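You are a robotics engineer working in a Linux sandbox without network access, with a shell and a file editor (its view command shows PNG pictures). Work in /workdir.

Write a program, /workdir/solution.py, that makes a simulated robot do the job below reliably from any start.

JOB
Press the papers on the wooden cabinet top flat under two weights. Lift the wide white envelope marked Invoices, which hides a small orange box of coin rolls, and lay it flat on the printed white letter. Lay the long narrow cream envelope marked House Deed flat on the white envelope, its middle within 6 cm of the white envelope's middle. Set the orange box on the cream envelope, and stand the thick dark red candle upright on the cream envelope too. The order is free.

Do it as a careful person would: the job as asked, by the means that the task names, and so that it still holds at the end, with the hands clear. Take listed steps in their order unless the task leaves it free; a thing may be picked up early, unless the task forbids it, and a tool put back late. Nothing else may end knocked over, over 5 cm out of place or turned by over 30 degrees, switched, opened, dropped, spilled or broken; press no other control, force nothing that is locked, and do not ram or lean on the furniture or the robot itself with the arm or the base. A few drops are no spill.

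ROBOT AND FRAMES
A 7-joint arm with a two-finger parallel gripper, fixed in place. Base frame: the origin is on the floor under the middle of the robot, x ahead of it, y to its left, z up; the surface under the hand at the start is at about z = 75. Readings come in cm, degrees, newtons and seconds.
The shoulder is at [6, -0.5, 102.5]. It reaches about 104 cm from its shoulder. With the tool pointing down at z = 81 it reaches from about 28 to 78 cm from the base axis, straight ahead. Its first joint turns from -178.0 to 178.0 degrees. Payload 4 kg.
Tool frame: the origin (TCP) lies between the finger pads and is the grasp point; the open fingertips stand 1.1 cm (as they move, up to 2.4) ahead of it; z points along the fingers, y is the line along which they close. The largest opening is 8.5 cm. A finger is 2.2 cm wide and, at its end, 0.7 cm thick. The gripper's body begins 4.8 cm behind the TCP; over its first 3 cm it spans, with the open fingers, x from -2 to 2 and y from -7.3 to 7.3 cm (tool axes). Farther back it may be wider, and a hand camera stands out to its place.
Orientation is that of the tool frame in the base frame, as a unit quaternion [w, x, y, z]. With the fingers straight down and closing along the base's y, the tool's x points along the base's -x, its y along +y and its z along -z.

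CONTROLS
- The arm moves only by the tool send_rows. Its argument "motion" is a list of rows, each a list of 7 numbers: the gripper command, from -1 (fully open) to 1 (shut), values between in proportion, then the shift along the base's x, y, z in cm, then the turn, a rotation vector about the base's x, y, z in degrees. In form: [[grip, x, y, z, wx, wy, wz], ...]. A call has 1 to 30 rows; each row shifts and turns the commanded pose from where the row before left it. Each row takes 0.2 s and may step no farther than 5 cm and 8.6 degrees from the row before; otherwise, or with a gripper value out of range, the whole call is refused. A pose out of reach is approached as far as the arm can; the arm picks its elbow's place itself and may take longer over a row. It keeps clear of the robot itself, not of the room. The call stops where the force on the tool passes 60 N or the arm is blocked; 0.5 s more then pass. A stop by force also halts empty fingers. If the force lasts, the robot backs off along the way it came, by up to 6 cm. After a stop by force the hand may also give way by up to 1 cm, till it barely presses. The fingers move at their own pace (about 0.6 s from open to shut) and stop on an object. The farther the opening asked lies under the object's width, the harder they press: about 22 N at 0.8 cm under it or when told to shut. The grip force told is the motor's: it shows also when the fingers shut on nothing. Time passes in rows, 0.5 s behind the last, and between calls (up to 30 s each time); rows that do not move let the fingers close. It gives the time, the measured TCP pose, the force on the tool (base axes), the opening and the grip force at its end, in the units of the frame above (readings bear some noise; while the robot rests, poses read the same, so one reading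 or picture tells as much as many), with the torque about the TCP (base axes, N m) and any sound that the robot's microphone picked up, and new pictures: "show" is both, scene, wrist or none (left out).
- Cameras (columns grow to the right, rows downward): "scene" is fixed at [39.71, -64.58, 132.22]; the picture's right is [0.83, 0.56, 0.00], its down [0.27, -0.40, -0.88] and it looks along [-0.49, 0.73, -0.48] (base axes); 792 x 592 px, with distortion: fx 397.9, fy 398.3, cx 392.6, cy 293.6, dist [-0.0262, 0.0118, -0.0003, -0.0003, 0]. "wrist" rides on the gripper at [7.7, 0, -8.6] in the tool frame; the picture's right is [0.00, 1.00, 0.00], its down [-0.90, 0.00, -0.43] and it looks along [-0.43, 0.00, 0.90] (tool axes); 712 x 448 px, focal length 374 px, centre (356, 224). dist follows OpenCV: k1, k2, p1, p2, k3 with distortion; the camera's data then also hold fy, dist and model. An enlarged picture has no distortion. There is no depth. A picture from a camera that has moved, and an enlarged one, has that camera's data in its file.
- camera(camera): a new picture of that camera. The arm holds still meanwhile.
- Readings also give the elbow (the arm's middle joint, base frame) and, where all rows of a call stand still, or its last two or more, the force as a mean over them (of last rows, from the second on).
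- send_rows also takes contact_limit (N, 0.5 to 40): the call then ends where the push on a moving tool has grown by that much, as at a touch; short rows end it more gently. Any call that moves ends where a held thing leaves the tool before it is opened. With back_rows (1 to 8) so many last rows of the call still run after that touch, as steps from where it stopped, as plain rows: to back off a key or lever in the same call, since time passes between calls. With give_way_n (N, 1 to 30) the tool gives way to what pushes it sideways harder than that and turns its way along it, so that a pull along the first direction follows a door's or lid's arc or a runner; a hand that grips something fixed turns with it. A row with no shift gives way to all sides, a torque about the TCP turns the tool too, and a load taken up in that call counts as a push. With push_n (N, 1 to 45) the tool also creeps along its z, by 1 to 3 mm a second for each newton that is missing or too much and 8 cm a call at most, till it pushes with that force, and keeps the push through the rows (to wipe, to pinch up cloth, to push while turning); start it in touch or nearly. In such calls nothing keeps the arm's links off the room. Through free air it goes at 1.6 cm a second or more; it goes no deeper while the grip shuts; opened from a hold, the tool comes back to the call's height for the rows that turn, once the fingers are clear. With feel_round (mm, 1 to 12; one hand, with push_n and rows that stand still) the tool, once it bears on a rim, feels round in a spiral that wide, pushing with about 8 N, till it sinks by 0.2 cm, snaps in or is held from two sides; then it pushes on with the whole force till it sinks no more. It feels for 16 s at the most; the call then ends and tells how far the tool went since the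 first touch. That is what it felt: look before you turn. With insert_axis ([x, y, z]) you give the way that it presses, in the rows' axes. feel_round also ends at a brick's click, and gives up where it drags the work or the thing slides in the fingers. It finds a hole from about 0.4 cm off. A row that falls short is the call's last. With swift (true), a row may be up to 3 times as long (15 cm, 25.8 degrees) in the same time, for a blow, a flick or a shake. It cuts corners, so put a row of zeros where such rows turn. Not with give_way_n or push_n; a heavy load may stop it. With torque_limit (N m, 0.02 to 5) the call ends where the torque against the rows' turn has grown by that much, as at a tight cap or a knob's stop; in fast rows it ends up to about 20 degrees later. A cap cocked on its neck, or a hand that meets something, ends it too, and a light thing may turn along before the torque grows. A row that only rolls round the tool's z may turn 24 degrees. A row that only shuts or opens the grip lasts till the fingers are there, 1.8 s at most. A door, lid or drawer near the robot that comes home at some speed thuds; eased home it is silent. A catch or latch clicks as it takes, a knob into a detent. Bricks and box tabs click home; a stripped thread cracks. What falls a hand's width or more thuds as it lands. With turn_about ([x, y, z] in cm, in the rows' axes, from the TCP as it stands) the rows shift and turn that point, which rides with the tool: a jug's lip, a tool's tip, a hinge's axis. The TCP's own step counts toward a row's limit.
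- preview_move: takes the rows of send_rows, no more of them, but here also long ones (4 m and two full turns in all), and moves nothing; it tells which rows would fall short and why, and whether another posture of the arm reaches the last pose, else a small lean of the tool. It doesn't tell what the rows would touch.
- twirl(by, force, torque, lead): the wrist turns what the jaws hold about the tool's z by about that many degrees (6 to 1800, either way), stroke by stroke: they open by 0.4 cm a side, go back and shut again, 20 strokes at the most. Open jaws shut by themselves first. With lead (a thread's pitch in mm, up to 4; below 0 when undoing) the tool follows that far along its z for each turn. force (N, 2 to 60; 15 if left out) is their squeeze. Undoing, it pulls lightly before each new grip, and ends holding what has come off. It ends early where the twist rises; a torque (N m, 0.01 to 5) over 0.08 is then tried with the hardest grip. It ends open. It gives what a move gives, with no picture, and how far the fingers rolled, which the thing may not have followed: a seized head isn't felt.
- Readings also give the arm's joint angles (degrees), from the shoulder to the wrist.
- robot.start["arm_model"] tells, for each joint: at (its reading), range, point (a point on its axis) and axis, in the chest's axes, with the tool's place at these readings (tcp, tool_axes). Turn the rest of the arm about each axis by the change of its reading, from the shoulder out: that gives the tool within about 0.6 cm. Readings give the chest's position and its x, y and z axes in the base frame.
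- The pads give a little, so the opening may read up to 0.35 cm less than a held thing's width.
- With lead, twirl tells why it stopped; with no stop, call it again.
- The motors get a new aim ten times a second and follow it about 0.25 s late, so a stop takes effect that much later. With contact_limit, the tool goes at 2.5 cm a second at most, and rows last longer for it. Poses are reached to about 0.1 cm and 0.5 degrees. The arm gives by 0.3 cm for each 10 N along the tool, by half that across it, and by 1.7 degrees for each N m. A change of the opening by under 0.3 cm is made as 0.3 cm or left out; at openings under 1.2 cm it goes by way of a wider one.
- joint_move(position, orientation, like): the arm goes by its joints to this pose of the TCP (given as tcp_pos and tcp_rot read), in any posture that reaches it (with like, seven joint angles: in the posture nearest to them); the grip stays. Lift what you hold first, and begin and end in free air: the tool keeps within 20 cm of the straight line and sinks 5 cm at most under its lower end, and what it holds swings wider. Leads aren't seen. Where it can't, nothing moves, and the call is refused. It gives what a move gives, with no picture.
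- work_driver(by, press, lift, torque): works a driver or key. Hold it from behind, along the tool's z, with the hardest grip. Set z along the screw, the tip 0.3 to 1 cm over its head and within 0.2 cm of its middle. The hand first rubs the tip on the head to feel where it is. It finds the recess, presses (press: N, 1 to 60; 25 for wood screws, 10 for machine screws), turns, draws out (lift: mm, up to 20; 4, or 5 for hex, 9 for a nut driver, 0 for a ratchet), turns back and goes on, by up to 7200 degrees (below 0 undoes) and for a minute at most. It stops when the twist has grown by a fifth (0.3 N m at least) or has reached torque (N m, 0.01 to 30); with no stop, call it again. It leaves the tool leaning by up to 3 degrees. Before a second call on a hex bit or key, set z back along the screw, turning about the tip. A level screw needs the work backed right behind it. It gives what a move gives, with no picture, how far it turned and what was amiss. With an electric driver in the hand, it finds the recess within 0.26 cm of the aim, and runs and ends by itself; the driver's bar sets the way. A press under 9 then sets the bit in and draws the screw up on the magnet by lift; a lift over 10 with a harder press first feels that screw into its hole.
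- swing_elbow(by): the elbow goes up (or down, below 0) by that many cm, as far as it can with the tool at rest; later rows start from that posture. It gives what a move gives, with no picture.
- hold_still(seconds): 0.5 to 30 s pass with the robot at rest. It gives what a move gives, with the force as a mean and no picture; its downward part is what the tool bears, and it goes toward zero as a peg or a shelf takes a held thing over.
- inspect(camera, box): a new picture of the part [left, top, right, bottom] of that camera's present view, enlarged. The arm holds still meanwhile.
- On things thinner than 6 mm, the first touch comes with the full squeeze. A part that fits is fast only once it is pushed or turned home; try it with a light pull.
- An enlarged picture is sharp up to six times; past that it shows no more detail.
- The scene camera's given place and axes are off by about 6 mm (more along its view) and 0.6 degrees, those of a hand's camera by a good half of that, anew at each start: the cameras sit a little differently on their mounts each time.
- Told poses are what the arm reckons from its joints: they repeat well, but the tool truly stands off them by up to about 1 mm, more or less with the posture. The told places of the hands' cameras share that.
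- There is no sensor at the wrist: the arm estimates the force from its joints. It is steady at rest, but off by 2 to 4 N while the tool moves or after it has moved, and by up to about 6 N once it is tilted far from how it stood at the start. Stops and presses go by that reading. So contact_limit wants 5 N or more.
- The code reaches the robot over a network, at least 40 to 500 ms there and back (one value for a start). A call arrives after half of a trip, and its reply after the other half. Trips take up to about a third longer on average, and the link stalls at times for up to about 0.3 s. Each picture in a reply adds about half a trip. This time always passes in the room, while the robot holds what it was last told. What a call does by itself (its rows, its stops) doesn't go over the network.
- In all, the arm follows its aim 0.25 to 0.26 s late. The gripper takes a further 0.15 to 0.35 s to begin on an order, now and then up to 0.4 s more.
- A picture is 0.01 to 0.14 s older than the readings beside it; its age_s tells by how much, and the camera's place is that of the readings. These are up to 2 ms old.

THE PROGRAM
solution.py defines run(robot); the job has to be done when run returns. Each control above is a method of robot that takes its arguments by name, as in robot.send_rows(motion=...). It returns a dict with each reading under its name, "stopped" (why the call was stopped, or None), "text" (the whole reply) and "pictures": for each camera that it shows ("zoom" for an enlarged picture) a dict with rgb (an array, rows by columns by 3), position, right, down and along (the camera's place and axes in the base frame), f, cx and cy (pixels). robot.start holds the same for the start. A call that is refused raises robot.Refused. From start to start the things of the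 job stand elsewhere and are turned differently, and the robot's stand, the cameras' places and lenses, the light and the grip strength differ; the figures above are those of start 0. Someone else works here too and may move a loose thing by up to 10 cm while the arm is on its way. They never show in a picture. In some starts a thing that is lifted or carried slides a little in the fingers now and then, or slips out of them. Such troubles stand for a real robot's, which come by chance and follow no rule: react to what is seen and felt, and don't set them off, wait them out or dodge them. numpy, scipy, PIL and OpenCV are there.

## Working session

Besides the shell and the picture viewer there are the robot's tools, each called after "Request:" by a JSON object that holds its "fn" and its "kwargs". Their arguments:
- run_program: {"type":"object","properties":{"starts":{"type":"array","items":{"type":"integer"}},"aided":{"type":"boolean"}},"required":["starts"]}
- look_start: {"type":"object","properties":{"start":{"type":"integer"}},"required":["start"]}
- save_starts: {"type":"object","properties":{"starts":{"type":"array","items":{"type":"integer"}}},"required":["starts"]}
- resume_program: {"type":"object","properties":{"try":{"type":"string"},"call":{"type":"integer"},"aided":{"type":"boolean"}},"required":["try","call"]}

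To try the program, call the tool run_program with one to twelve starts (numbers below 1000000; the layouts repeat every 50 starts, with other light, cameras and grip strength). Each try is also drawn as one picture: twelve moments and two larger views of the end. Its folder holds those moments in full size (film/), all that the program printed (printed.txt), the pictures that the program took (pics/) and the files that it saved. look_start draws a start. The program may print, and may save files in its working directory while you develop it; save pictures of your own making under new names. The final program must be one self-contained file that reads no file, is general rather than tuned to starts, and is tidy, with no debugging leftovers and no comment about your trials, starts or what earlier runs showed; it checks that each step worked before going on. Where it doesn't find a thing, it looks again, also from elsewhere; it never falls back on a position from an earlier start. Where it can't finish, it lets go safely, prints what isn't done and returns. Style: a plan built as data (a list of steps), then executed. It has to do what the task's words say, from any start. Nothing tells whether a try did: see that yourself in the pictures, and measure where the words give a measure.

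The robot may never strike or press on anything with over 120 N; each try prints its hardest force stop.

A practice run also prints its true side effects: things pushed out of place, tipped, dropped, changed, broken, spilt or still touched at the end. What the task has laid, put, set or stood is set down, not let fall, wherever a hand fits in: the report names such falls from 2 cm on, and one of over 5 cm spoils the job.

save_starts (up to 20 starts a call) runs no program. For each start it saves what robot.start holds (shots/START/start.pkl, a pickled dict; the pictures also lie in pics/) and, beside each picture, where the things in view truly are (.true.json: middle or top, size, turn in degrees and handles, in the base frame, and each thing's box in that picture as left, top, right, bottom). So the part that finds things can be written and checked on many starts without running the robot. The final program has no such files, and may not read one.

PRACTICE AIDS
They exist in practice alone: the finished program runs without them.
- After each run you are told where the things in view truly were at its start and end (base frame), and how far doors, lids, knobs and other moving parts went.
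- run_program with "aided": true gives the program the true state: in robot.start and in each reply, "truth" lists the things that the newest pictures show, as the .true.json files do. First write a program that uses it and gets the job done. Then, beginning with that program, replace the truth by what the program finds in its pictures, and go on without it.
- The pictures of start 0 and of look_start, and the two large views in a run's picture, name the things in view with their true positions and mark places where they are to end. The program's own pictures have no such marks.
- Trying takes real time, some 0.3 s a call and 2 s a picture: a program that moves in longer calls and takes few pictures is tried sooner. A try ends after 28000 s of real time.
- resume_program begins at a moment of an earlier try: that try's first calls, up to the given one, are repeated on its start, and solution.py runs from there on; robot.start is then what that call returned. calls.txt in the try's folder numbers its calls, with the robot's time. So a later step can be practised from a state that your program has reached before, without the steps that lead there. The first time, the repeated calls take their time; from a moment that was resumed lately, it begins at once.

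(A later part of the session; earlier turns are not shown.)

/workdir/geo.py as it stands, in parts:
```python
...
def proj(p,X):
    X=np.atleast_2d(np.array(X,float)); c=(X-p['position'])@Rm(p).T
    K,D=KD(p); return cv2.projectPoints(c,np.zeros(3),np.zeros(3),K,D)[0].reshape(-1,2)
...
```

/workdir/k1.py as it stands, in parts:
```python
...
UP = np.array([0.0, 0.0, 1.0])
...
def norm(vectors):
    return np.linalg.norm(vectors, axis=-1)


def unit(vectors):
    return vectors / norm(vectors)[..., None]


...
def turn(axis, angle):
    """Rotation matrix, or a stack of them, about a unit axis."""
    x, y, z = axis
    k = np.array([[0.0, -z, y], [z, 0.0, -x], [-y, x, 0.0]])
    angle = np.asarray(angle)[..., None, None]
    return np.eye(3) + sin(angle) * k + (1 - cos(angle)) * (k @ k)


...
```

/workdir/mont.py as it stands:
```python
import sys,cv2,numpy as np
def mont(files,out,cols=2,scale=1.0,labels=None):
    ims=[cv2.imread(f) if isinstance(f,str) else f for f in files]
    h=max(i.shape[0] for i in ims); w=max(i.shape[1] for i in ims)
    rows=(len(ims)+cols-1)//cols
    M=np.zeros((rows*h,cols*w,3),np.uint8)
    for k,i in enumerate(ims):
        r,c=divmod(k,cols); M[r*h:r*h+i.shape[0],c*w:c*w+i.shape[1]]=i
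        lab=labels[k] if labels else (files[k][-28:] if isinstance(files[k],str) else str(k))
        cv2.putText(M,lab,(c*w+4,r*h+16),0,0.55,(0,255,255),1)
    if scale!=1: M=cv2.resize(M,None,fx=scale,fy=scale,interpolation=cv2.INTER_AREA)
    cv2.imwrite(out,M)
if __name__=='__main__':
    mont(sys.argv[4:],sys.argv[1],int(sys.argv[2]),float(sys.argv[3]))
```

Request:
{"fn": "run_program", "kwargs": {"starts": [0,8,9,10,11,12,13,14,15,16], "aided": true}}

```text
start 0: the program ran to its end; ended at 347 s after 163 calls; force stops 0; side effects: none; picture: runs/013_start0/film.png
truly, at the start (base frame, cm): invoice envelope middle [31.5, 28.0, 80.3], turned 0.0 degrees; letter middle [33.5, 5.0, 75.0], its own corners [[27.7, -6.5, 75.0], [41.6, -5.0, 75.0], [39.3, 16.5, 75.0], [25.4, 15.0, 75.0]], 100% lying open; deed envelope middle [37.5, 73.0, 80.9], turned 90.0 degrees; coin roll box middle [31.5, 28.0, 77.5], turned 90.0 degrees; pillar candle middle [30.4, 53.3, 86.2], turned -31.0 degrees; framed lake photo middle [54.5, 2.8, 88.3], turned -97.0 degrees; hutch fourth door middle [42.8, 1.2, 151.0], turned to 0.0 degrees (shut 0.0, open 95.0); pale blue award panel middle [53.1, -12.4, 87.7], turned -100.0 degrees; small framed photo middle [52.0, 36.7, 86.2], turned -85.0 degrees
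truly, at the end (base frame, cm): invoice envelope middle [33.0, 5.3, 75.4], turned -1.0 degrees; letter middle [33.5, 5.1, 75.0], its own corners [[27.6, -6.4, 75.0], [41.5, -4.9, 75.0], [39.3, 16.5, 75.0], [25.4, 15.1, 75.0]], 100% lying open; deed envelope middle [31.5, 4.8, 76.0], turned 144.0 degrees; coin roll box middle [35.5, 1.8, 78.8], turned 53.0 degrees; pillar candle middle [26.9, 7.9, 87.6], turned -30.0 degrees; pale blue award panel middle [53.1, -12.4, 87.7], turned -100.0 degrees; framed lake photo middle [54.5, 2.8, 88.3], turned -97.0 degrees
truly, parts that move: hutch fourth door turns from 0 (shut) to 95 (open) degrees: 0 at the start, 0 to 0 on the way, 0 at the end; hutch third door turns from 0 (shut) to 95 (open) degrees: 0 at the start, 0 to 0 on the way, 0 at the end; lateral file upper drawer slides from 0 (shut) to 360 (open) mm: 0 at the start, 0 to 0 on the way, 0 at the end; hutch second door turns from 0 (shut) to 95 (open) degrees: 0 at the start, 0 to 0 on the way, 0 at the end
pinched [0.1 0.1 9.6] 0.72
skip deed [ 25.8  70.1 105.9] -111.6
pinched [9.  0.  6.7] 0.59
SLID carry 175.8 deed envelope [ 0.5 -0.  -1.5] [35.4, 79.3, 117.1] 23 0.59 21.4
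SLID carry 186.2 deed envelope [ 0.8 -0.1 -0.3] [29.6, 31.2, 95.7] 26 0.59 20.8
SLID lift 298.2 pillar candle [-0.1 -0.   2. ] [30.4, 53.1, 87.4] 1 6.55 21.9
MOVED lift 301.0 pillar candle [30.4, 53.1, 87.4] [30.3, 53.0, 86.3] -31.0 -30.0 tcp [30.4 53.3 97.7]
DONE 345.7

start 8: the program ran to its end; ended at 265 s after 150 calls; force stops 0; side effects: none; picture: runs/013_start8/film.png
truly, at the start (base frame, cm): invoice envelope middle [31.5, 28.0, 80.3], turned 0.0 degrees; letter middle [33.5, 5.0, 75.0], its own corners [[27.7, -6.5, 75.0], [41.6, -5.0, 75.0], [39.3, 16.5, 75.0], [25.4, 15.0, 75.0]], 100% lying open; deed envelope middle [37.5, 73.0, 80.9], turned 90.0 degrees; coin roll box middle [31.5, 28.0, 77.5], turned 90.0 degrees; pillar candle middle [28.2, 52.8, 86.2], turned 176.0 degrees; chair backrest middle [-30.8, 61.5, 91.7], turned to -0.0 degrees (shut 0.0, open 25.0)
truly, at the end (base frame, cm): invoice envelope middle [33.1, 5.3, 75.4], turned -1.0 degrees; letter middle [33.5, 5.1, 75.0], its own corners [[27.4, -6.3, 75.0], [41.3, -5.1, 75.0], [39.6, 16.4, 75.0], [25.6, 15.3, 75.0]], 100% lying open; deed envelope middle [33.2, 5.5, 76.1], turned 135.0 degrees; coin roll box middle [36.6, 1.9, 78.8], turned 45.0 degrees; pillar candle middle [29.2, 9.4, 87.6], turned 177.0 degrees; pale blue award panel middle [53.1, -12.4, 87.7], turned -100.0 degrees; framed lake photo middle [54.5, 2.8, 88.3], turned -97.0 degrees
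truly, parts that move: chair backrest turns from 0 (shut) to 25 (open) degrees: -0 at the start, -0 to -0 on the way, -0 at the end; hutch third door turns from 0 (shut) to 95 (open) degrees: 0 at the start, 0 to 0 on the way, 0 at the end; hutch fourth door turns from 0 (shut) to 95 (open) degrees: 0 at the start, 0 to 0 on the way, 0 at the end; lateral file upper drawer slides from 0 (shut) to 360 (open) mm: 0 at the start, 0 to 0 on the way, 0 at the end; hutch second door turns from 0 (shut) to 95 (open) degrees: 0 at the start, 0 to 0 on the way, 0 at the end
pinched [0.  0.1 9.5] 0.72
SLID carry 47.6 invoice envelope [ 0.  -0.1  0.8] [33.0, 9.4, 83.4] 3 0.68 36.4
skip deed [ 25.8  70.1 105.9] -111.6
pinched [8.8 0.1 6.7] 0.61
SLID carry 205.0 coin roll box [ 0.  -0.   0.6] [36.3, 1.8, 80.3] 0 6.84 36.2
SLID carry 246.4 pillar candle [-0.  -0.1  0.5] [29.0, 9.4, 88.8] 0 6.48 36.5
DONE 265.0

start 9: the program ran to its end; ended at 283 s after 149 calls; force stops 0; side effects: none; picture: runs/013_start9/film.png
truly, at the start (base frame, cm): invoice envelope middle [31.5, 28.0, 80.3], turned 0.0 degrees; letter middle [33.5, 5.0, 75.0], its own corners [[27.7, -6.5, 75.0], [41.6, -5.0, 75.0], [39.3, 16.5, 75.0], [25.4, 15.0, 75.0]], 100% lying open; deed envelope middle [37.5, 73.0, 80.9], turned 90.0 degrees; pillar candle middle [31.0, 51.8, 86.2], turned -107.0 degrees; small framed photo middle [52.0, 36.7, 86.2], turned -85.0 degrees; framed lake photo middle [54.5, 2.8, 88.3], turned -97.0 degrees; black award plaque middle [48.5, 48.9, 86.2], turned -92.0 degrees; hutch third door middle [42.8, 40.6, 151.0], turned to 0.0 degrees (shut 0.0, open 95.0); book middle [47.2, 44.8, 78.7], turned -93.0 degrees; hutch fourth door middle [42.8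, 1.2, 151.0], turned to 0.0 degrees (shut 0.0, open 95.0)
truly, at the end (base frame, cm): invoice envelope middle [33.0, 5.1, 75.4], turned -2.0 degrees; letter middle [33.5, 5.0, 75.0], its own corners [[27.5, -6.4, 75.0], [41.4, -5.1, 75.0], [39.4, 16.4, 75.0], [25.5, 15.1, 75.0]], 100% lying open; deed envelope middle [33.6, 5.2, 76.0], turned 137.0 degrees; coin roll box middle [37.2, 1.8, 78.8], turned 47.0 degrees; pillar candle middle [29.3, 8.9, 87.6], turned -107.0 degrees; pale blue award panel middle [53.1, -12.4, 87.7], turned -100.0 degrees; framed lake photo middle [54.5, 2.8, 88.3], turned -97.0 degrees
truly, parts that move: hutch third door turns from 0 (shut) to 95 (open) degrees: 0 at the start, 0 to 0 on the way, 0 at the end; hutch fourth door turns from 0 (shut) to 95 (open) degrees: 0 at the start, 0 to 0 on the way, 0 at the end; lateral file upper drawer slides from 0 (shut) to 360 (open) mm: 0 at the start, 0 to 0 on the way, 0 at the end; hutch second door turns from 0 (shut) to 95 (open) degrees: 0 at the start, 0 to 0 on the way, 0 at the end
pinched [0.1 0.1 9.6] 0.72
skip deed [ 25.8  70.1 105.9] -111.6
pinched [ 9.1 -0.   6.7] 0.6
DONE 282.9

start 10: the program ran to its end; ended at 281 s after 164 calls; force stops 0; side effects: none; picture: runs/013_start10/film.png
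truly, at the start (base frame, cm): invoice envelope middle [31.5, 18.0, 80.3], turned 0.0 degrees; letter middle [33.5, -5.0, 75.0], its own corners [[27.7, -16.5, 75.0], [41.6, -15.0, 75.0], [39.3, 6.5, 75.0], [25.4, 5.0, 75.0]], 100% lying open; deed envelope middle [37.5, 63.0, 80.9], turned 90.0 degrees; pillar candle middle [32.9, 39.6, 86.2], turned -80.0 degrees; framed lake photo middle [54.5, -7.2, 88.3], turned -97.0 degrees; small framed photo middle [52.0, 26.7, 86.2], turned -85.0 degrees; hutch fourth door middle [42.8, -8.8, 151.0], turned to 0.0 degrees (shut 0.0, open 95.0); hutch third door middle [42.8, 30.6, 151.0], turned to 0.0 degrees (shut 0.0, open 95.0); black award plaque middle [48.5, 38.9, 86.2], turned -92.0 degrees
truly, at the end (base frame, cm): invoice envelope middle [33.4, -5.8, 75.4], turned -2.0 degrees; letter middle [33.6, -5.0, 75.0], its own corners [[27.6, -16.4, 75.0], [41.5, -15.1, 75.0], [39.5, 6.4, 75.0], [25.6, 5.1, 75.0]], 100% lying open; deed envelope middle [33.2, -5.9, 76.0], turned 134.0 degrees; coin roll box middle [36.7, -9.4, 78.8], turned 43.0 degrees; pillar candle middle [29.1, -1.8, 87.6], turned -81.0 degrees; pale blue award panel middle [53.1, -22.4, 87.7], turned -100.0 degrees; framed lake photo middle [54.5, -7.2, 88.3], turned -97.0 degrees
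truly, parts that move: hutch fourth door turns from 0 (shut) to 95 (open) degrees: 0 at the start, 0 to 0 on the way, 0 at the end; hutch third door turns from 0 (shut) to 95 (open) degrees: 0 at the start, 0 to 0 on the way, 0 at the end; lateral file upper drawer slides from 0 (shut) to 360 (open) mm: 0 at the start, 0 to 0 on the way, 0 at the end; hutch second door turns from 0 (shut) to 95 (open) degrees: 0 at the start, 0 to 0 on the way, 0 at the end
pinched [0.  0.1 9.6] 0.72
pinched [9.  0.1 6.7] 0.61
DONE 280.7

start 11: the program ran to its end; ended at 278 s after 151 calls; force stops 0; side effects: none; picture: runs/013_start11/film.png
truly, at the start (base frame, cm): invoice envelope middle [36.5, 23.0, 80.3], turned 0.0 degrees; letter middle [38.5, 0.0, 75.0], its own corners [[32.7, -11.5, 75.0], [46.6, -10.0, 75.0], [44.3, 11.5, 75.0], [30.4, 10.0, 75.0]], 100% lying open; deed envelope middle [42.5, 68.0, 80.9], turned 90.0 degrees; pillar candle middle [33.0, 40.9, 86.2], turned -151.0 degrees; small framed photo middle [57.0, 31.7, 86.2], turned -85.0 degrees; black award plaque middle [53.5, 43.9, 86.2], turned -92.0 degrees; book middle [52.2, 39.8, 78.7], turned -93.0 degrees
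truly, at the end (base frame, cm): invoice envelope middle [37.9, -0.5, 75.4], turned -3.0 degrees; letter middle [38.5, 0.2, 75.0], its own corners [[32.4, -11.2, 75.0], [46.4, -10.0, 75.0], [44.5, 11.6, 75.0], [30.6, 10.4, 75.0]], 100% lying open; deed envelope middle [38.5, -0.2, 76.0], turned 132.0 degrees; coin roll box middle [41.8, -3.9, 78.8], turned 42.0 degrees; pillar candle middle [34.5, 4.0, 87.6], turned -153.0 degrees; pale blue award panel middle [58.1, -17.4, 87.7], turned -100.0 degrees; framed lake photo middle [59.5, -2.2, 88.3], turned -97.0 degrees
truly, parts that move: hutch third door turns from 0 (shut) to 95 (open) degrees: 0 at the start, 0 to 0 on the way, 0 at the end; hutch fourth door turns from 0 (shut) to 95 (open) degrees: 0 at the start, 0 to 0 on the way, 0 at the end; lateral file upper drawer slides from 0 (shut) to 360 (open) mm: 0 at the start, 0 to 0 on the way, 0 at the end; hutch second door turns from 0 (shut) to 95 (open) degrees: 0 at the start, 0 to 0 on the way, 0 at the end
pinched [0.1 0.2 9.5] 0.67
pinched [ 8.9 -0.1  6.7] 0.61
SLID lift 120.6 deed envelope [-0.3 -0.   0.7] [43.4, 67.8, 105.4] 5 0.61 36.3
SLID carry 160.3 deed envelope [ 0.1  0.1 -0.4] [37.2, 19.0, 106.3] 8 0.61 36.8
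SLID carry 259.8 pillar candle [0.1 0.  0.4] [34.5, 4.1, 88.9] 0 6.59 36.9
DONE 277.9

start 12: the program ran to its end; ended at 325 s after 148 calls; force stops 0; side effects: none; picture: runs/013_start12/film.png
truly, at the start (base frame, cm): invoice envelope middle [36.5, 23.0, 80.3], turned 0.0 degrees; letter middle [38.5, 0.0, 75.0], its own corners [[32.7, -11.5, 75.0], [46.6, -10.0, 75.0], [44.3, 11.5, 75.0], [30.4, 10.0, 75.0]], 100% lying open; deed envelope middle [42.5, 68.0, 80.9], turned 90.0 degrees; pillar candle middle [33.5, 42.0, 86.2], turned -63.0 degrees; small framed photo middle [57.0, 31.7, 86.2], turned -85.0 degrees; black award plaque middle [53.5, 43.9, 86.2], turned -92.0 degrees; hutch third door middle [47.8, 35.6, 151.0], turned to 0.0 degrees (shut 0.0, open 95.0); book middle [52.2, 39.8, 78.7], turned -93.0 degrees; book middle [51.9, 40.2, 76.2], turned -93.0 degrees; framed lake photo middle [59.5, -2.2, 88.3], turned -97.0 degrees
truly, at the end (base frame, cm): invoice envelope middle [38.3, -0.6, 75.4], turned -1.0 degrees; letter middle [38.5, -0.2, 75.0], its own corners [[32.6, -11.6, 75.0], [46.6, -10.2, 75.0], [44.4, 11.3, 75.0], [30.5, 9.9, 75.0]], 100% lying open; deed envelope middle [38.1, -0.5, 76.1], turned 134.0 degrees; coin roll box middle [41.6, -4.0, 78.8], turned 45.0 degrees; pillar candle middle [34.1, 3.6, 87.6], turned -62.0 degrees; pale blue award panel middle [58.1, -17.4, 87.7], turned -100.0 degrees; framed lake photo middle [59.5, -2.2, 88.3], turned -97.0 degrees
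truly, parts that move: hutch third door turns from 0 (shut) to 95 (open) degrees: 0 at the start, 0 to 0 on the way, 0 at the end; hutch fourth door turns from 0 (shut) to 95 (open) degrees: 0 at the start, 0 to 0 on the way, 0 at the end; lateral file upper drawer slides from 0 (shut) to 360 (open) mm: 0 at the start, 0 to 0 on the way, 0 at the end; hutch second door turns from 0 (shut) to 95 (open) degrees: 0 at the start, 0 to 0 on the way, 0 at the end
pinched [-0.   0.2  9.6] 0.72
pinched [9.  0.1 6.7] 0.6
DONE 324.0

start 13: the program ran to its end; ended at 313 s after 161 calls; force stops 0; side effects: none; picture: runs/013_start13/film.png
truly, at the start (base frame, cm): invoice envelope middle [31.5, 23.0, 80.3], turned 0.0 degrees; letter middle [33.5, 0.0, 75.0], its own corners [[27.7, -11.5, 75.0], [41.6, -10.0, 75.0], [39.3, 11.5, 75.0], [25.4, 10.0, 75.0]], 100% lying open; deed envelope middle [37.5, 68.0, 80.9], turned 90.0 degrees; coin roll box middle [31.5, 23.0, 77.5], turned 90.0 degrees; pillar candle middle [28.9, 47.0, 86.2], turned 41.0 degrees; small framed photo middle [52.0, 31.7, 86.2], turned -85.0 degrees; hutch third door middle [42.8, 35.6, 151.0], turned to 0.0 degrees (shut 0.0, open 95.0); black award plaque middle [48.5, 43.9, 86.2], turned -92.0 degrees; framed lake photo middle [54.5, -2.2, 88.3], turned -97.0 degrees; hutch fourth door middle [42.8, -3.8, 151.0], turned to 0.0 degrees (shut 0.0, open 95.0)
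truly, at the end (base frame, cm): invoice envelope middle [33.1, -0.4, 75.4], turned -1.0 degrees; letter middle [33.5, 0.0, 75.0], its own corners [[27.6, -11.4, 75.0], [41.5, -10.0, 75.0], [39.4, 11.5, 75.0], [25.5, 10.1, 75.0]], 100% lying open; deed envelope middle [33.0, -0.4, 76.0], turned 135.0 degrees; coin roll box middle [36.6, -3.9, 78.8], turned 45.0 degrees; pillar candle middle [29.2, 3.5, 87.6], turned 41.0 degrees; pale blue award panel middle [53.1, -17.4, 87.7], turned -100.0 degrees; framed lake photo middle [54.5, -2.2, 88.3], turned -97.0 degrees
truly, parts that move: hutch third door turns from 0 (shut) to 95 (open) degrees: 0 at the start, 0 to 0 on the way, 0 at the end; hutch fourth door turns from 0 (shut) to 95 (open) degrees: 0 at the start, 0 to 0 on the way, 0 at the end; lateral file upper drawer slides from 0 (shut) to 360 (open) mm: 0 at the start, 0 to 0 on the way, 0 at the end; hutch second door turns from 0 (shut) to 95 (open) degrees: 0 at the start, 0 to 0 on the way, 0 at the end
pinched [0.1 0.1 9.5] 0.66
pinched [8.8 0.  6.6] 0.59
DONE 312.3

start 14: the program ran to its end; ended at 284 s after 157 calls; force stops 0; side effects: none; picture: runs/013_start14/film.png
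truly, at the start (base frame, cm): invoice envelope middle [31.5, 18.0, 80.3], turned 0.0 degrees; letter middle [33.5, -5.0, 75.0], its own corners [[27.7, -16.5, 75.0], [41.6, -15.0, 75.0], [39.3, 6.5, 75.0], [25.4, 5.0, 75.0]], 100% lying open; deed envelope middle [37.5, 63.0, 80.9], turned 90.0 degrees; pillar candle middle [30.6, 42.8, 86.2], turned -136.0 degrees; black award plaque middle [48.5, 38.9, 86.2], turned -92.0 degrees
truly, at the end (base frame, cm): invoice envelope middle [33.4, -5.2, 75.4], turned 0.0 degrees; letter middle [33.5, -4.9, 75.0], its own corners [[27.6, -16.3, 75.0], [41.5, -14.9, 75.0], [39.4, 6.6, 75.0], [25.4, 5.2, 75.0]], 100% lying open; deed envelope middle [32.0, -5.1, 76.0], turned 139.0 degrees; coin roll box middle [35.8, -8.4, 78.8], turned 49.0 degrees; pillar candle middle [27.7, -1.3, 87.6], turned -138.0 degrees; pale blue award panel middle [53.1, -22.4, 87.7], turned -100.0 degrees; framed lake photo middle [54.5, -7.2, 88.3], turned -97.0 degrees
truly, parts that move: hutch third door turns from 0 (shut) to 95 (open) degrees: 0 at the start, 0 to 0 on the way, 0 at the end; hutch fourth door turns from 0 (shut) to 95 (open) degrees: 0 at the start, 0 to 0 on the way, 0 at the end; lateral file upper drawer slides from 0 (shut) to 360 (open) mm: 0 at the start, 0 to 0 on the way, 0 at the end; hutch second door turns from 0 (shut) to 95 (open) degrees: 0 at the start, 0 to 0 on the way, 0 at the end
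pinched [-0.   0.1  9.7] 0.73
pinched [8.9 0.  6.7] 0.6
SLID carry 141.9 deed envelope [ 0.4 -0.1 -0.6] [39.4, 57.8, 112.7] 31 0.6 27.2
SLID carry 143.7 deed envelope [ 0.3  0.  -0.5] [39.7, 49.6, 110.7] 31 0.6 26.5
SLID carry 151.2 deed envelope [0.6 0.  0.3] [29.4, 9.9, 92.1] 12 0.6 27.0
SLID carry 254.8 pillar candle [ 0.1 -0.   0.5] [27.6, -1.2, 89.0] 0 6.47 26.1
DONE 283.6

start 15: the program ran to its end; ended at 312 s after 168 calls; force stops 0; side effects: none; picture: runs/013_start15/film.png
truly, at the start (base frame, cm): invoice envelope middle [31.5, 23.0, 80.3], turned 0.0 degrees; letter middle [33.5, 0.0, 75.0], its own corners [[27.7, -11.5, 75.0], [41.6, -10.0, 75.0], [39.3, 11.5, 75.0], [25.4, 10.0, 75.0]], 100% lying open; deed envelope middle [37.5, 68.0, 80.9], turned 90.0 degrees; coin roll box middle [31.5, 23.0, 77.5], turned 90.0 degrees; pillar candle middle [27.9, 46.7, 86.2], turned -1.0 degrees; chair backrest middle [-30.8, 56.5, 91.7], turned to -0.0 degrees (shut 0.0, open 25.0)
truly, at the end (base frame, cm): invoice envelope middle [33.0, 0.4, 75.4], turned -2.0 degrees; letter middle [33.4, 0.3, 75.0], its own corners [[27.3, -11.1, 75.0], [41.3, -9.9, 75.0], [39.4, 11.6, 75.0], [25.4, 10.4, 75.0]], 100% lying open; deed envelope middle [33.5, 0.2, 76.0], turned 138.0 degrees; coin roll box middle [37.2, -3.1, 78.8], turned 48.0 degrees; pillar candle middle [29.3, 4.0, 87.6], turned -2.0 degrees; pale blue award panel middle [53.1, -17.4, 87.7], turned -100.0 degrees; framed lake photo middle [54.5, -2.2, 88.3], turned -97.0 degrees
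truly, parts that move: chair backrest turns from 0 (shut) to 25 (open) degrees: -0 at the start, -0 to -0 on the way, -0 at the end; lateral file upper drawer slides from 0 (shut) to 360 (open) mm: 0 at the start, 0 to 0 on the way, 0 at the end
pinched [0.  0.1 9.6] 0.7
pinched [8.9 0.1 6.6] 0.61
SLID lift 271.8 pillar candle [0.  0.1 2.9] [28.0, 46.7, 86.3] 0 6.46 24.9
DONE 311.6

start 16: the program ran to its end; ended at 240 s after 117 calls; force stops 0; side effects: coin rolls is still touched; picture: runs/013_start16/film.png
truly, at the start (base frame, cm): invoice envelope middle [31.5, 18.0, 80.3], turned 0.0 degrees; letter middle [33.5, -5.0, 75.0], its own corners [[27.7, -16.5, 75.0], [41.6, -15.0, 75.0], [39.3, 6.5, 75.0], [25.4, 5.0, 75.0]], 100% lying open; deed envelope middle [37.5, 63.0, 80.9], turned 90.0 degrees; pillar candle middle [32.7, 40.4, 86.2], turned -20.0 degrees; black award plaque middle [48.5, 38.9, 86.2], turned -92.0 degrees; small framed photo middle [52.0, 26.7, 86.2], turned -85.0 degrees; book middle [47.2, 34.8, 78.7], turned -93.0 degrees
truly, at the end (base frame, cm): invoice envelope middle [32.4, -7.4, 75.4], turned -4.0 degrees; letter middle [32.7, -7.8, 75.0], its own corners [[26.1, -18.8, 75.0], [40.1, -18.3, 75.0], [39.4, 3.3, 75.0], [25.4, 2.8, 75.0]], 100% lying open; deed envelope middle [32.5, -7.4, 76.0], turned 131.0 degrees; coin roll box middle [34.4, 8.6, 77.5], turned 69.0 degrees; pillar candle middle [32.7, 40.4, 86.2], turned -20.0 degrees; framed lake photo middle [54.5, -7.2, 88.3], turned -97.0 degrees; small framed photo middle [52.0, 26.7, 86.2], turned -85.0 degrees; book middle [47.2, 34.8, 78.7], turned -93.0 degrees; book middle [46.9, 35.2, 76.2], turned -93.0 degrees; lateral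 file upper drawer middle [42.4, 13.4, 50.9], slid to 0.0 (shut 0.0, open 36.0); pale blue award panel middle [53.1, -22.4, 87.7], turned -100.0 degrees; black award plaque middle [48.5, 38.9, 86.2], turned -92.0 degrees
truly, parts that move: hutch third door turns from 0 (shut) to 95 (open) degrees: 0 at the start, 0 to 0 on the way, 0 at the end; hutch fourth door turns from 0 (shut) to 95 (open) degrees: 0 at the start, 0 to 0 on the way, 0 at the end; lateral file upper drawer slides from 0 (shut) to 360 (open) mm: 0 at the start, 0 to 0 on the way, 0 at the end; hutch second door turns from 0 (shut) to 95 (open) degrees: 0 at the start, 0 to 0 on the way, 0 at the end
pinched [0.  0.1 9.6] 0.73
SLID carry 56.0 invoice envelope [ 0.  -0.2  0.7] [32.9, -0.6, 83.3] 3 0.68 31.9
pinched [8.9 0.  6.7] 0.59
SLID carry 156.9 deed envelope [ 0.3 -0.  -0.7] [40.2, 66.0, 116.0] 29 0.59 30.5
SLID carry 173.4 deed envelope [-0.4 -0.1  1.1] [31.1, 8.4, 87.7] 11 0.59 30.8
SLID lay 179.0 deed envelope [-0.   0.4  0. ] [32.7, -4.7, 78.4] 22 0.65 31.1
MOVED carry 239.7 invoice envelope [32.8, -4.5, 75.4] [32.4, -7.4, 75.4] -2.0 -4.0 tcp [34.4  5.5 82.8]
MOVED carry 239.7 letter [33.4, -5.0, 75.0] [32.7, -7.7, 75.0] None None tcp [34.4  5.5 82.8]
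MOVED carry 239.7 deed envelope [33.2, -4.2, 76.0] [32.5, -7.4, 76.1] 135.0 131.0 tcp [34.4  5.5 82.8]
SLID carry 239.7 coin roll box [1.1 2.4 4.6] [34.3, 8.3, 77.8] 6 1.43 28.6
STOP carry stopped in row 8: the held thing left the tool; the commanded pose is now the measured one
FAIL carry stopped in row 8: the held thing left the tool; the commanded pose is now the measured one
SLID carry 239.7 coin roll box [0.  0.3 0.3] [34.4, 8.6, 77.5] 0 1.43 28.6
```

```bash
cd /workdir; cat > ds.py <<'E'
import pickle,glob,cv2,numpy as np
def load(pat='runs/01[23]_start*'):
    out=[]
    for f in sorted(glob.glob(pat+'/data.pkl')):
        d=pickle.load(open(f,'rb'))
        if len(d)<5: continue
        for x in d:
            x['pic']['rgb']=cv2.imdecode(x['pic']['rgb'],1);x['run']=f.split('/')[1]
        out.append(d)
    return out
E
python3 - <<'E'
import sys;sys.path.insert(0,'/workdir')
from ds import *
from mont import mont
D=load()
print(len(D),[x['tag'] for x in D[0]])
ims=[[x for x in d if x['tag']=='survey'][1]['pic']['rgb'][:,:,::-1] for d in D]
mont(ims[:16],'v/a.png',4,.55,[d[0]['run'] for d in D])
ims=[x['pic']['rgb'][:,:,::-1] for x in D[3]]
mont(ims,'v/b.png',6,.4,[x['tag'] for x in D[3]])
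E
```

```text
17 ['survey', 'survey', 'survey', 'invoice', 'invoice', 'pre invoice envelope', 'pre2 invoice envelope', 'held invoice', 'laid', 'invoice2', 'invoice2', 'deed', 'deed', 'deed', 'pre deed envelope', 'pre2 deed envelope', 'held deed', 'held deed', 'laid', 'deed2', 'deed2', 'box', 'box10', 'box5', 'box0', 'boxheld', 'boxheld', 'boxset', 'candle', 'candle', 'candle20', 'candle14', 'candle8', 'candleheld', 'candleheld', 'candleset', 'end', 'end', 'end']
```

View /workdir/v/a.png

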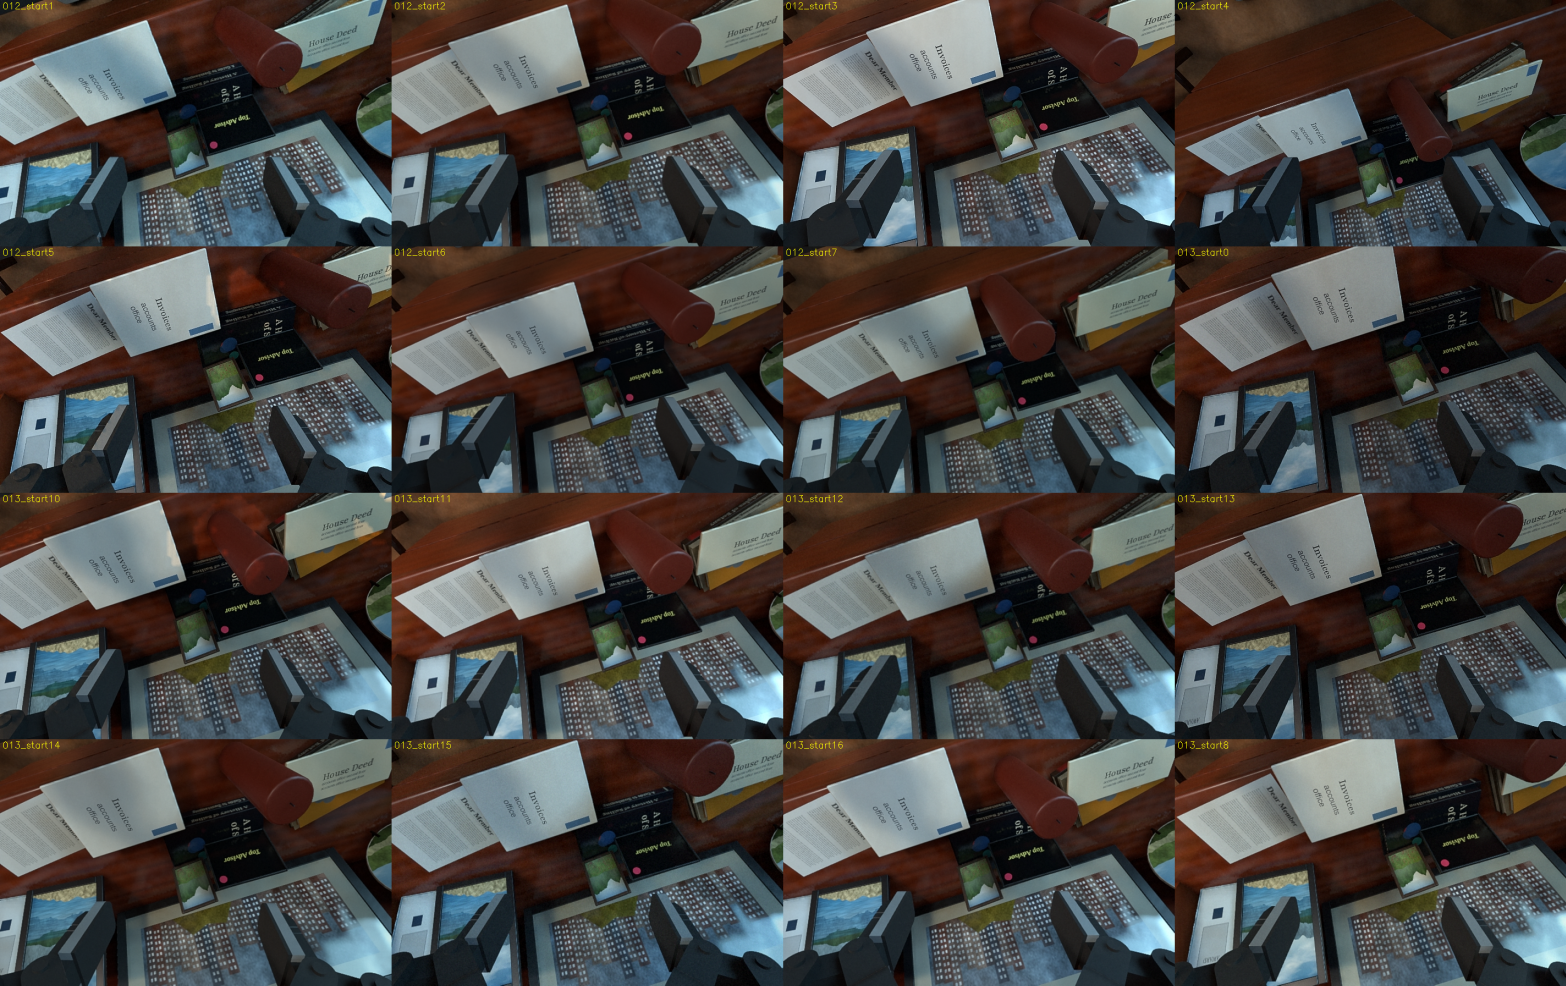

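View /workdir/v/b.png

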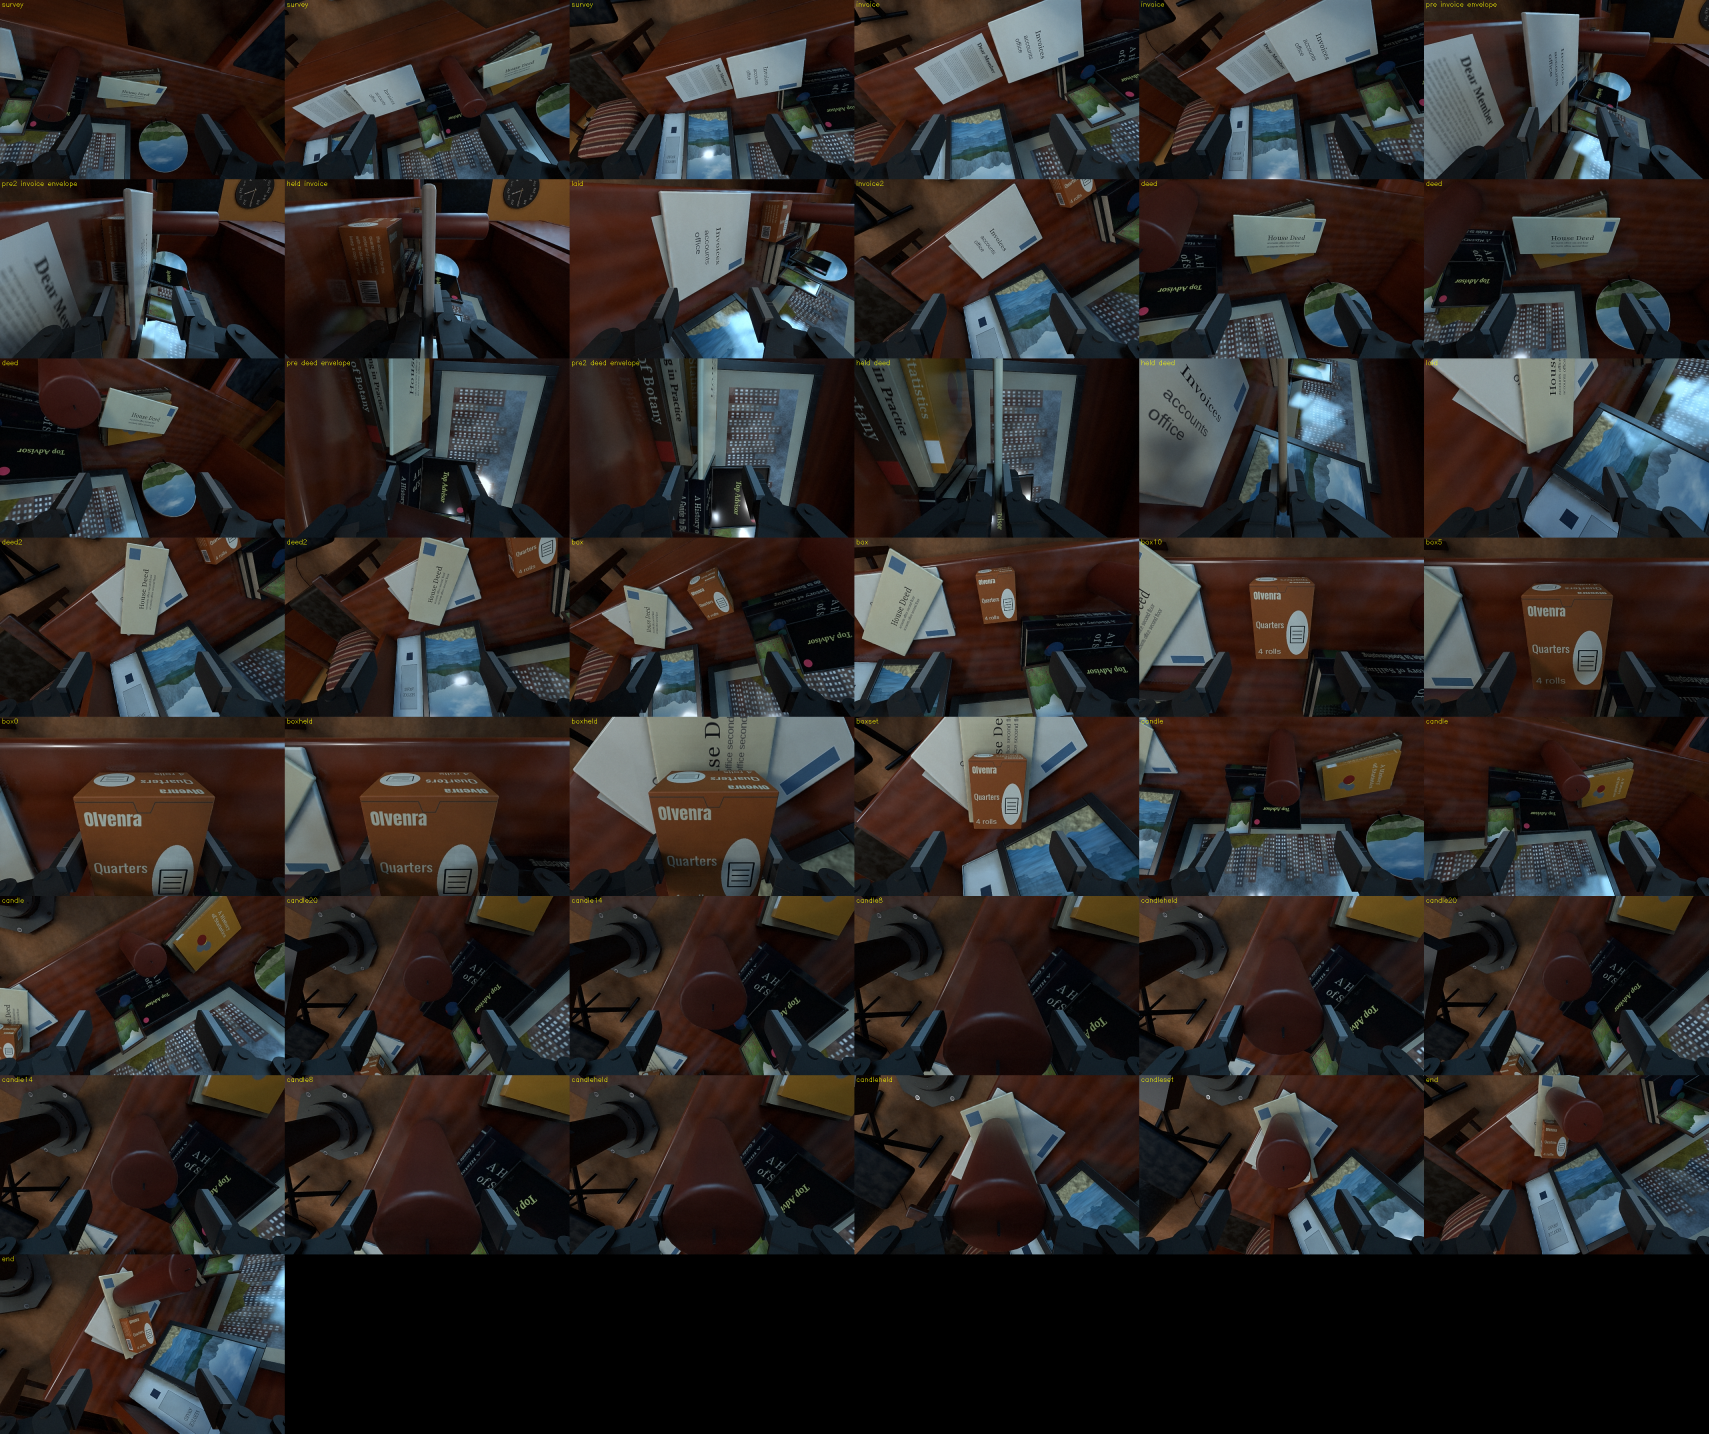

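```bash
cd /workdir; cat > t6.py <<'E'
from k1 import *
from ds import load
import geo,time
np.set_printoptions(precision=2,suppress=True,linewidth=200)
D=load()
def cal(pics):
    sift=cv2.SIFT_create(1500,contrastThreshold=.02);F=[]
    for p in pics:
        g=(255*np.sqrt(p['rgb'].mean(2)/255)).astype(np.uint8);k,d=sift.detectAndCompute(g,None)
        uv=np.array([x.pt for x in k]);F.append((unit(np.c_[(uv-[p['cx']-OFF,p['cy']-OFF])/p['f'],np.ones(len(uv))]),d,np.array(p['position']),np.array([p['right'],p['down'],p['along']])))
    pairs=[]
    for i in range(len(F)):
        for j in range(i):
            m=[a for a,b in cv2.BFMatcher().knnMatch(F[i][1],F[j][1],k=2) if a.distance<.7*b.distance]
            if m: pairs.append((F[i][0][[a.queryIdx for a in m]],*F[i][2:],F[j][0][[a.trainIdx for a in m]],*F[j][2:]))
    def res(x):
        R=Rotation.from_rotvec(x[3:],degrees=True).as_matrix();o=[]
        for a,ca,Ra,b,cb,Rb in pairs:
            da=a@R@Ra;db=b@R@Rb;t=unit(cb+x[:3]@Rb-ca-x[:3]@Ra);na=np.cross(t,da);nb=np.cross(t,db)
            o.append(374*(na*db).sum(1)/np.hypot(norm(na),norm(nb)))
        return np.concatenate(o)
    keep=abs(res(np.zeros(6)))<6
    s=least_squares(lambda x:np.r_[res(x)[keep],x/.3*.3],np.zeros(6),loss='cauchy',f_scale=.5)
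    return s.x,keep.sum(),np.median(abs(s.fun)),np.median(abs(res(np.zeros(6))[keep]))
for OFF in (0.5,):
  for d in D[:10]:
    t=time.time();P=[x['pic'] for x in d if x['tag'] in('survey',)];a=cal(P)
    P=[x['pic'] for x in d if x['tag'] in('survey','invoice')];b=cal(P)
    P=[x['pic'] for x in d if x['tag'] in('survey','invoice','laid','deed','deed2','invoice2','candle','candle20','pre deed envelope')];c=cal(P)
    print(d[0]['run'],a[0],a[1],'|',b[0],b[1],'|',c[0],c[1],np.array(c[2:]))
E
python3 t6.py
```

```text
012_start1 [ 0.02 -0.1   0.06 -0.31  0.39 -0.33] 118 | [ 0.01  1.02 -1.28 -0.41  0.14 -0.1 ] 677 | [ 0.21  0.18 -0.67 -0.3   0.16  0.01] 6282 [0.27 0.6 ]
012_start2 [-0.13 -0.01  0.03  0.31 -0.01  0.5 ] 112 | [-0.1  -0.01  0.23  0.29  0.02  0.47] 336 | [-0.26  0.05  0.19  0.41 -0.01  0.44] 5680 [0.16 0.72]
012_start3 [-0.04  0.09  3.67  0.48  0.22 -0.19] 87 | [0.1  0.3  0.52 0.44 0.37 0.24] 519 | [0.09 0.35 0.54 0.5  0.34 0.23] 6484 [0.11 0.8 ]
012_start4 [-0.08  0.02  0.08  0.51 -0.01 -0.24] 80 | [-0.09 -0.01 -0.13  0.48 -0.01 -0.21] 563 | [-0.14 -0.04 -0.11  0.42 -0.01 -0.19] 7407 [0.1  0.47]
012_start5 [-0.27 -0.05 -0.   -0.19  0.3   0.29] 123 | [-0.37 -0.1  -0.79 -0.02  0.27  0.4 ] 611 | [-0.35 -0.17 -0.76 -0.07  0.37  0.36] 6902 [0.12 0.82]
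012_start6 [ 0.14  0.17  0.15 -0.1   0.33  0.1 ] 123 | [ 0.13  0.23  0.04 -0.08  0.31  0.12] 344 | [ 0.13  0.38 -0.12  0.05  0.3   0.14] 8446 [0.23 0.55]
012_start7 [-0.21  1.07  0.15 -0.37 -0.51 -0.33] 120 | [-0.23 -0.13  0.03 -0.55 -0.22 -0.33] 327 | [-0.11 -0.24 -0.19 -0.35 -0.08 -0.34] 2595 [0.11 0.6 ]
013_start0 [ 0.23 -0.03 -0.01 -0.14  0.28 -0.08] 66 | [ 0.23  0.12 -0.18 -0.08  0.21 -0.05] 464 | [ 0.32  0.18 -0.17 -0.12  0.28 -0.05] 6090 [0.13 0.19]
013_start10 [ 0.38 -0.   -0.09  0.42  0.23 -0.18] 118 | [ 0.25 -0.83 -0.16  0.54  0.32 -0.19] 726 | [ 0.2  -0.13 -0.56  0.32  0.29 -0.2 ] 8007 [0.2 0.4]
013_start11 [-0.02  0.06  0.07 -0.02 -0.16  0.28] 95 | [ 0.2   0.02  0.05 -0.03 -0.02  0.28] 766 | [-0.06 -0.08 -0.04  0.08 -0.01  0.21] 8599 [0.2  0.28]
```

```bash
cd /workdir; cat > t7.py <<'E'
from k1 import *
from ds import load
import geo
np.set_printoptions(precision=2,suppress=True,linewidth=200)
D=load();S={}
def add(n,p,X):
    for k in ('position','right','down','along'):p[k]=np.array(p[k],float)
    uv=geo.proj(p,X).round().astype(int);ok=(uv[:,0]>0)&(uv[:,0]<711)&(uv[:,1]>0)&(uv[:,1]<270)
    im=cv2.GaussianBlur(p['rgb'].astype(np.float32),(0,0),1.2);S.setdefault(n,[]).append(im[uv[ok,1],uv[ok,0]])
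rng=np.random.default_rng(0)
def pts(t,a,b,dz): return np.array(t['centre'])+np.c_[rng.uniform(-a,a,60),rng.uniform(-b,b,60),np.full(60,dz)]@turn(UP,t.get('yaw',6)).T
for d in D:
    for x in d:
        T=x['truth'];p=x['pic']
        if x['tag']=='invoice': add('inv',p,pts(T['invoice envelope'],7,10,.35));add('let',p,pts(T['letter'],6,7,0))
        if x['tag'] in('deed','deed2'): add('deed',p,pts(T['deed envelope'],9,4.5,.3))
        if x['tag'] in('box','box10','box5'):
            add('box',p,pts(T['coin roll box'],3.2,4.6,2.5));add('wood',p,pts(T['coin roll box'],2,4,-2.5)+[0,-8.5,0])
        if x['tag'] in('candle','candle20','candle14'):
            add('ctop',p,pts(T['pillar candle'],2,2,11.25));add('cside',p,np.array(T['pillar candle']['centre'])+np.c_[np.zeros((30,2)),rng.uniform(-8,0,30)])
for n,v in S.items():
    v=np.vstack(v);L=np.log(v+6);f=np.c_[L[:,0]-L[:,1],L[:,1]-L[:,2],L.mean(1)]
    print(n,len(v),'rgb',np.median(v,0),'r-g',np.percentile(f[:,0],[2,15,50,85,98]),'g-b',np.percentile(f[:,1],[2,15,50,85,98]),'L',np.percentile(f[:,2],[2,15,50,85,98]))
ims=[]
for d in D[:16]:
    for x in d:
        if x['tag']=='candleheld': ims.append((255*(x['pic']['rgb'][:,:,::-1]/255)**.6).astype(np.uint8));break
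from mont import mont
mont(ims[:12],'v/a.png',4,.55)
E
python3 t7.py
```

```text
inv 1818 rgb [139.8  153.5  155.46] r-g [-0.24 -0.14 -0.09 -0.05 -0.03] g-b [-0.12 -0.05 -0.01  0.02  0.05] L [4.52 4.85 5.04 5.22 5.33]
let 1860 rgb [137.79 148.86 149.43] r-g [-0.14 -0.1  -0.07 -0.04 -0.02] g-b [-0.06 -0.02 -0.    0.02  0.05] L [4.61 4.87 5.02 5.17 5.28]
deed 4680 rgb [132.11 143.96 132.29] r-g [-0.2  -0.13 -0.07  0.01  0.04] g-b [0.   0.05 0.09 0.14 0.16] L [4.59 4.79 4.96 5.14 5.27]
box 3108 rgb [110.77  66.87  35.13] r-g [-0.13 -0.04  0.48  0.56  0.59] g-b [-0.03  0.04  0.55  0.64  0.69] L [3.88 4.04 4.27 4.98 5.21]
wood 3734 rgb [50.08 19.49  9.41] r-g [0.64 0.72 0.8  0.9  1.  ] g-b [0.28 0.36 0.47 0.63 0.73] L [2.89 3.08 3.33 3.58 3.79]
ctop 4000 rgb [54.48 23.29 18.52] r-g [0.53 0.64 0.72 0.81 0.88] g-b [0.06 0.12 0.17 0.23 0.28] L [3.17 3.32 3.56 3.72 3.88]
cside 2280 rgb [60.63 26.56 21.04] r-g [0.07 0.53 0.69 0.9  0.99] g-b [-0.1   0.1   0.21  0.35  0.43] L [3.1  3.45 3.65 3.89 4.41]
```

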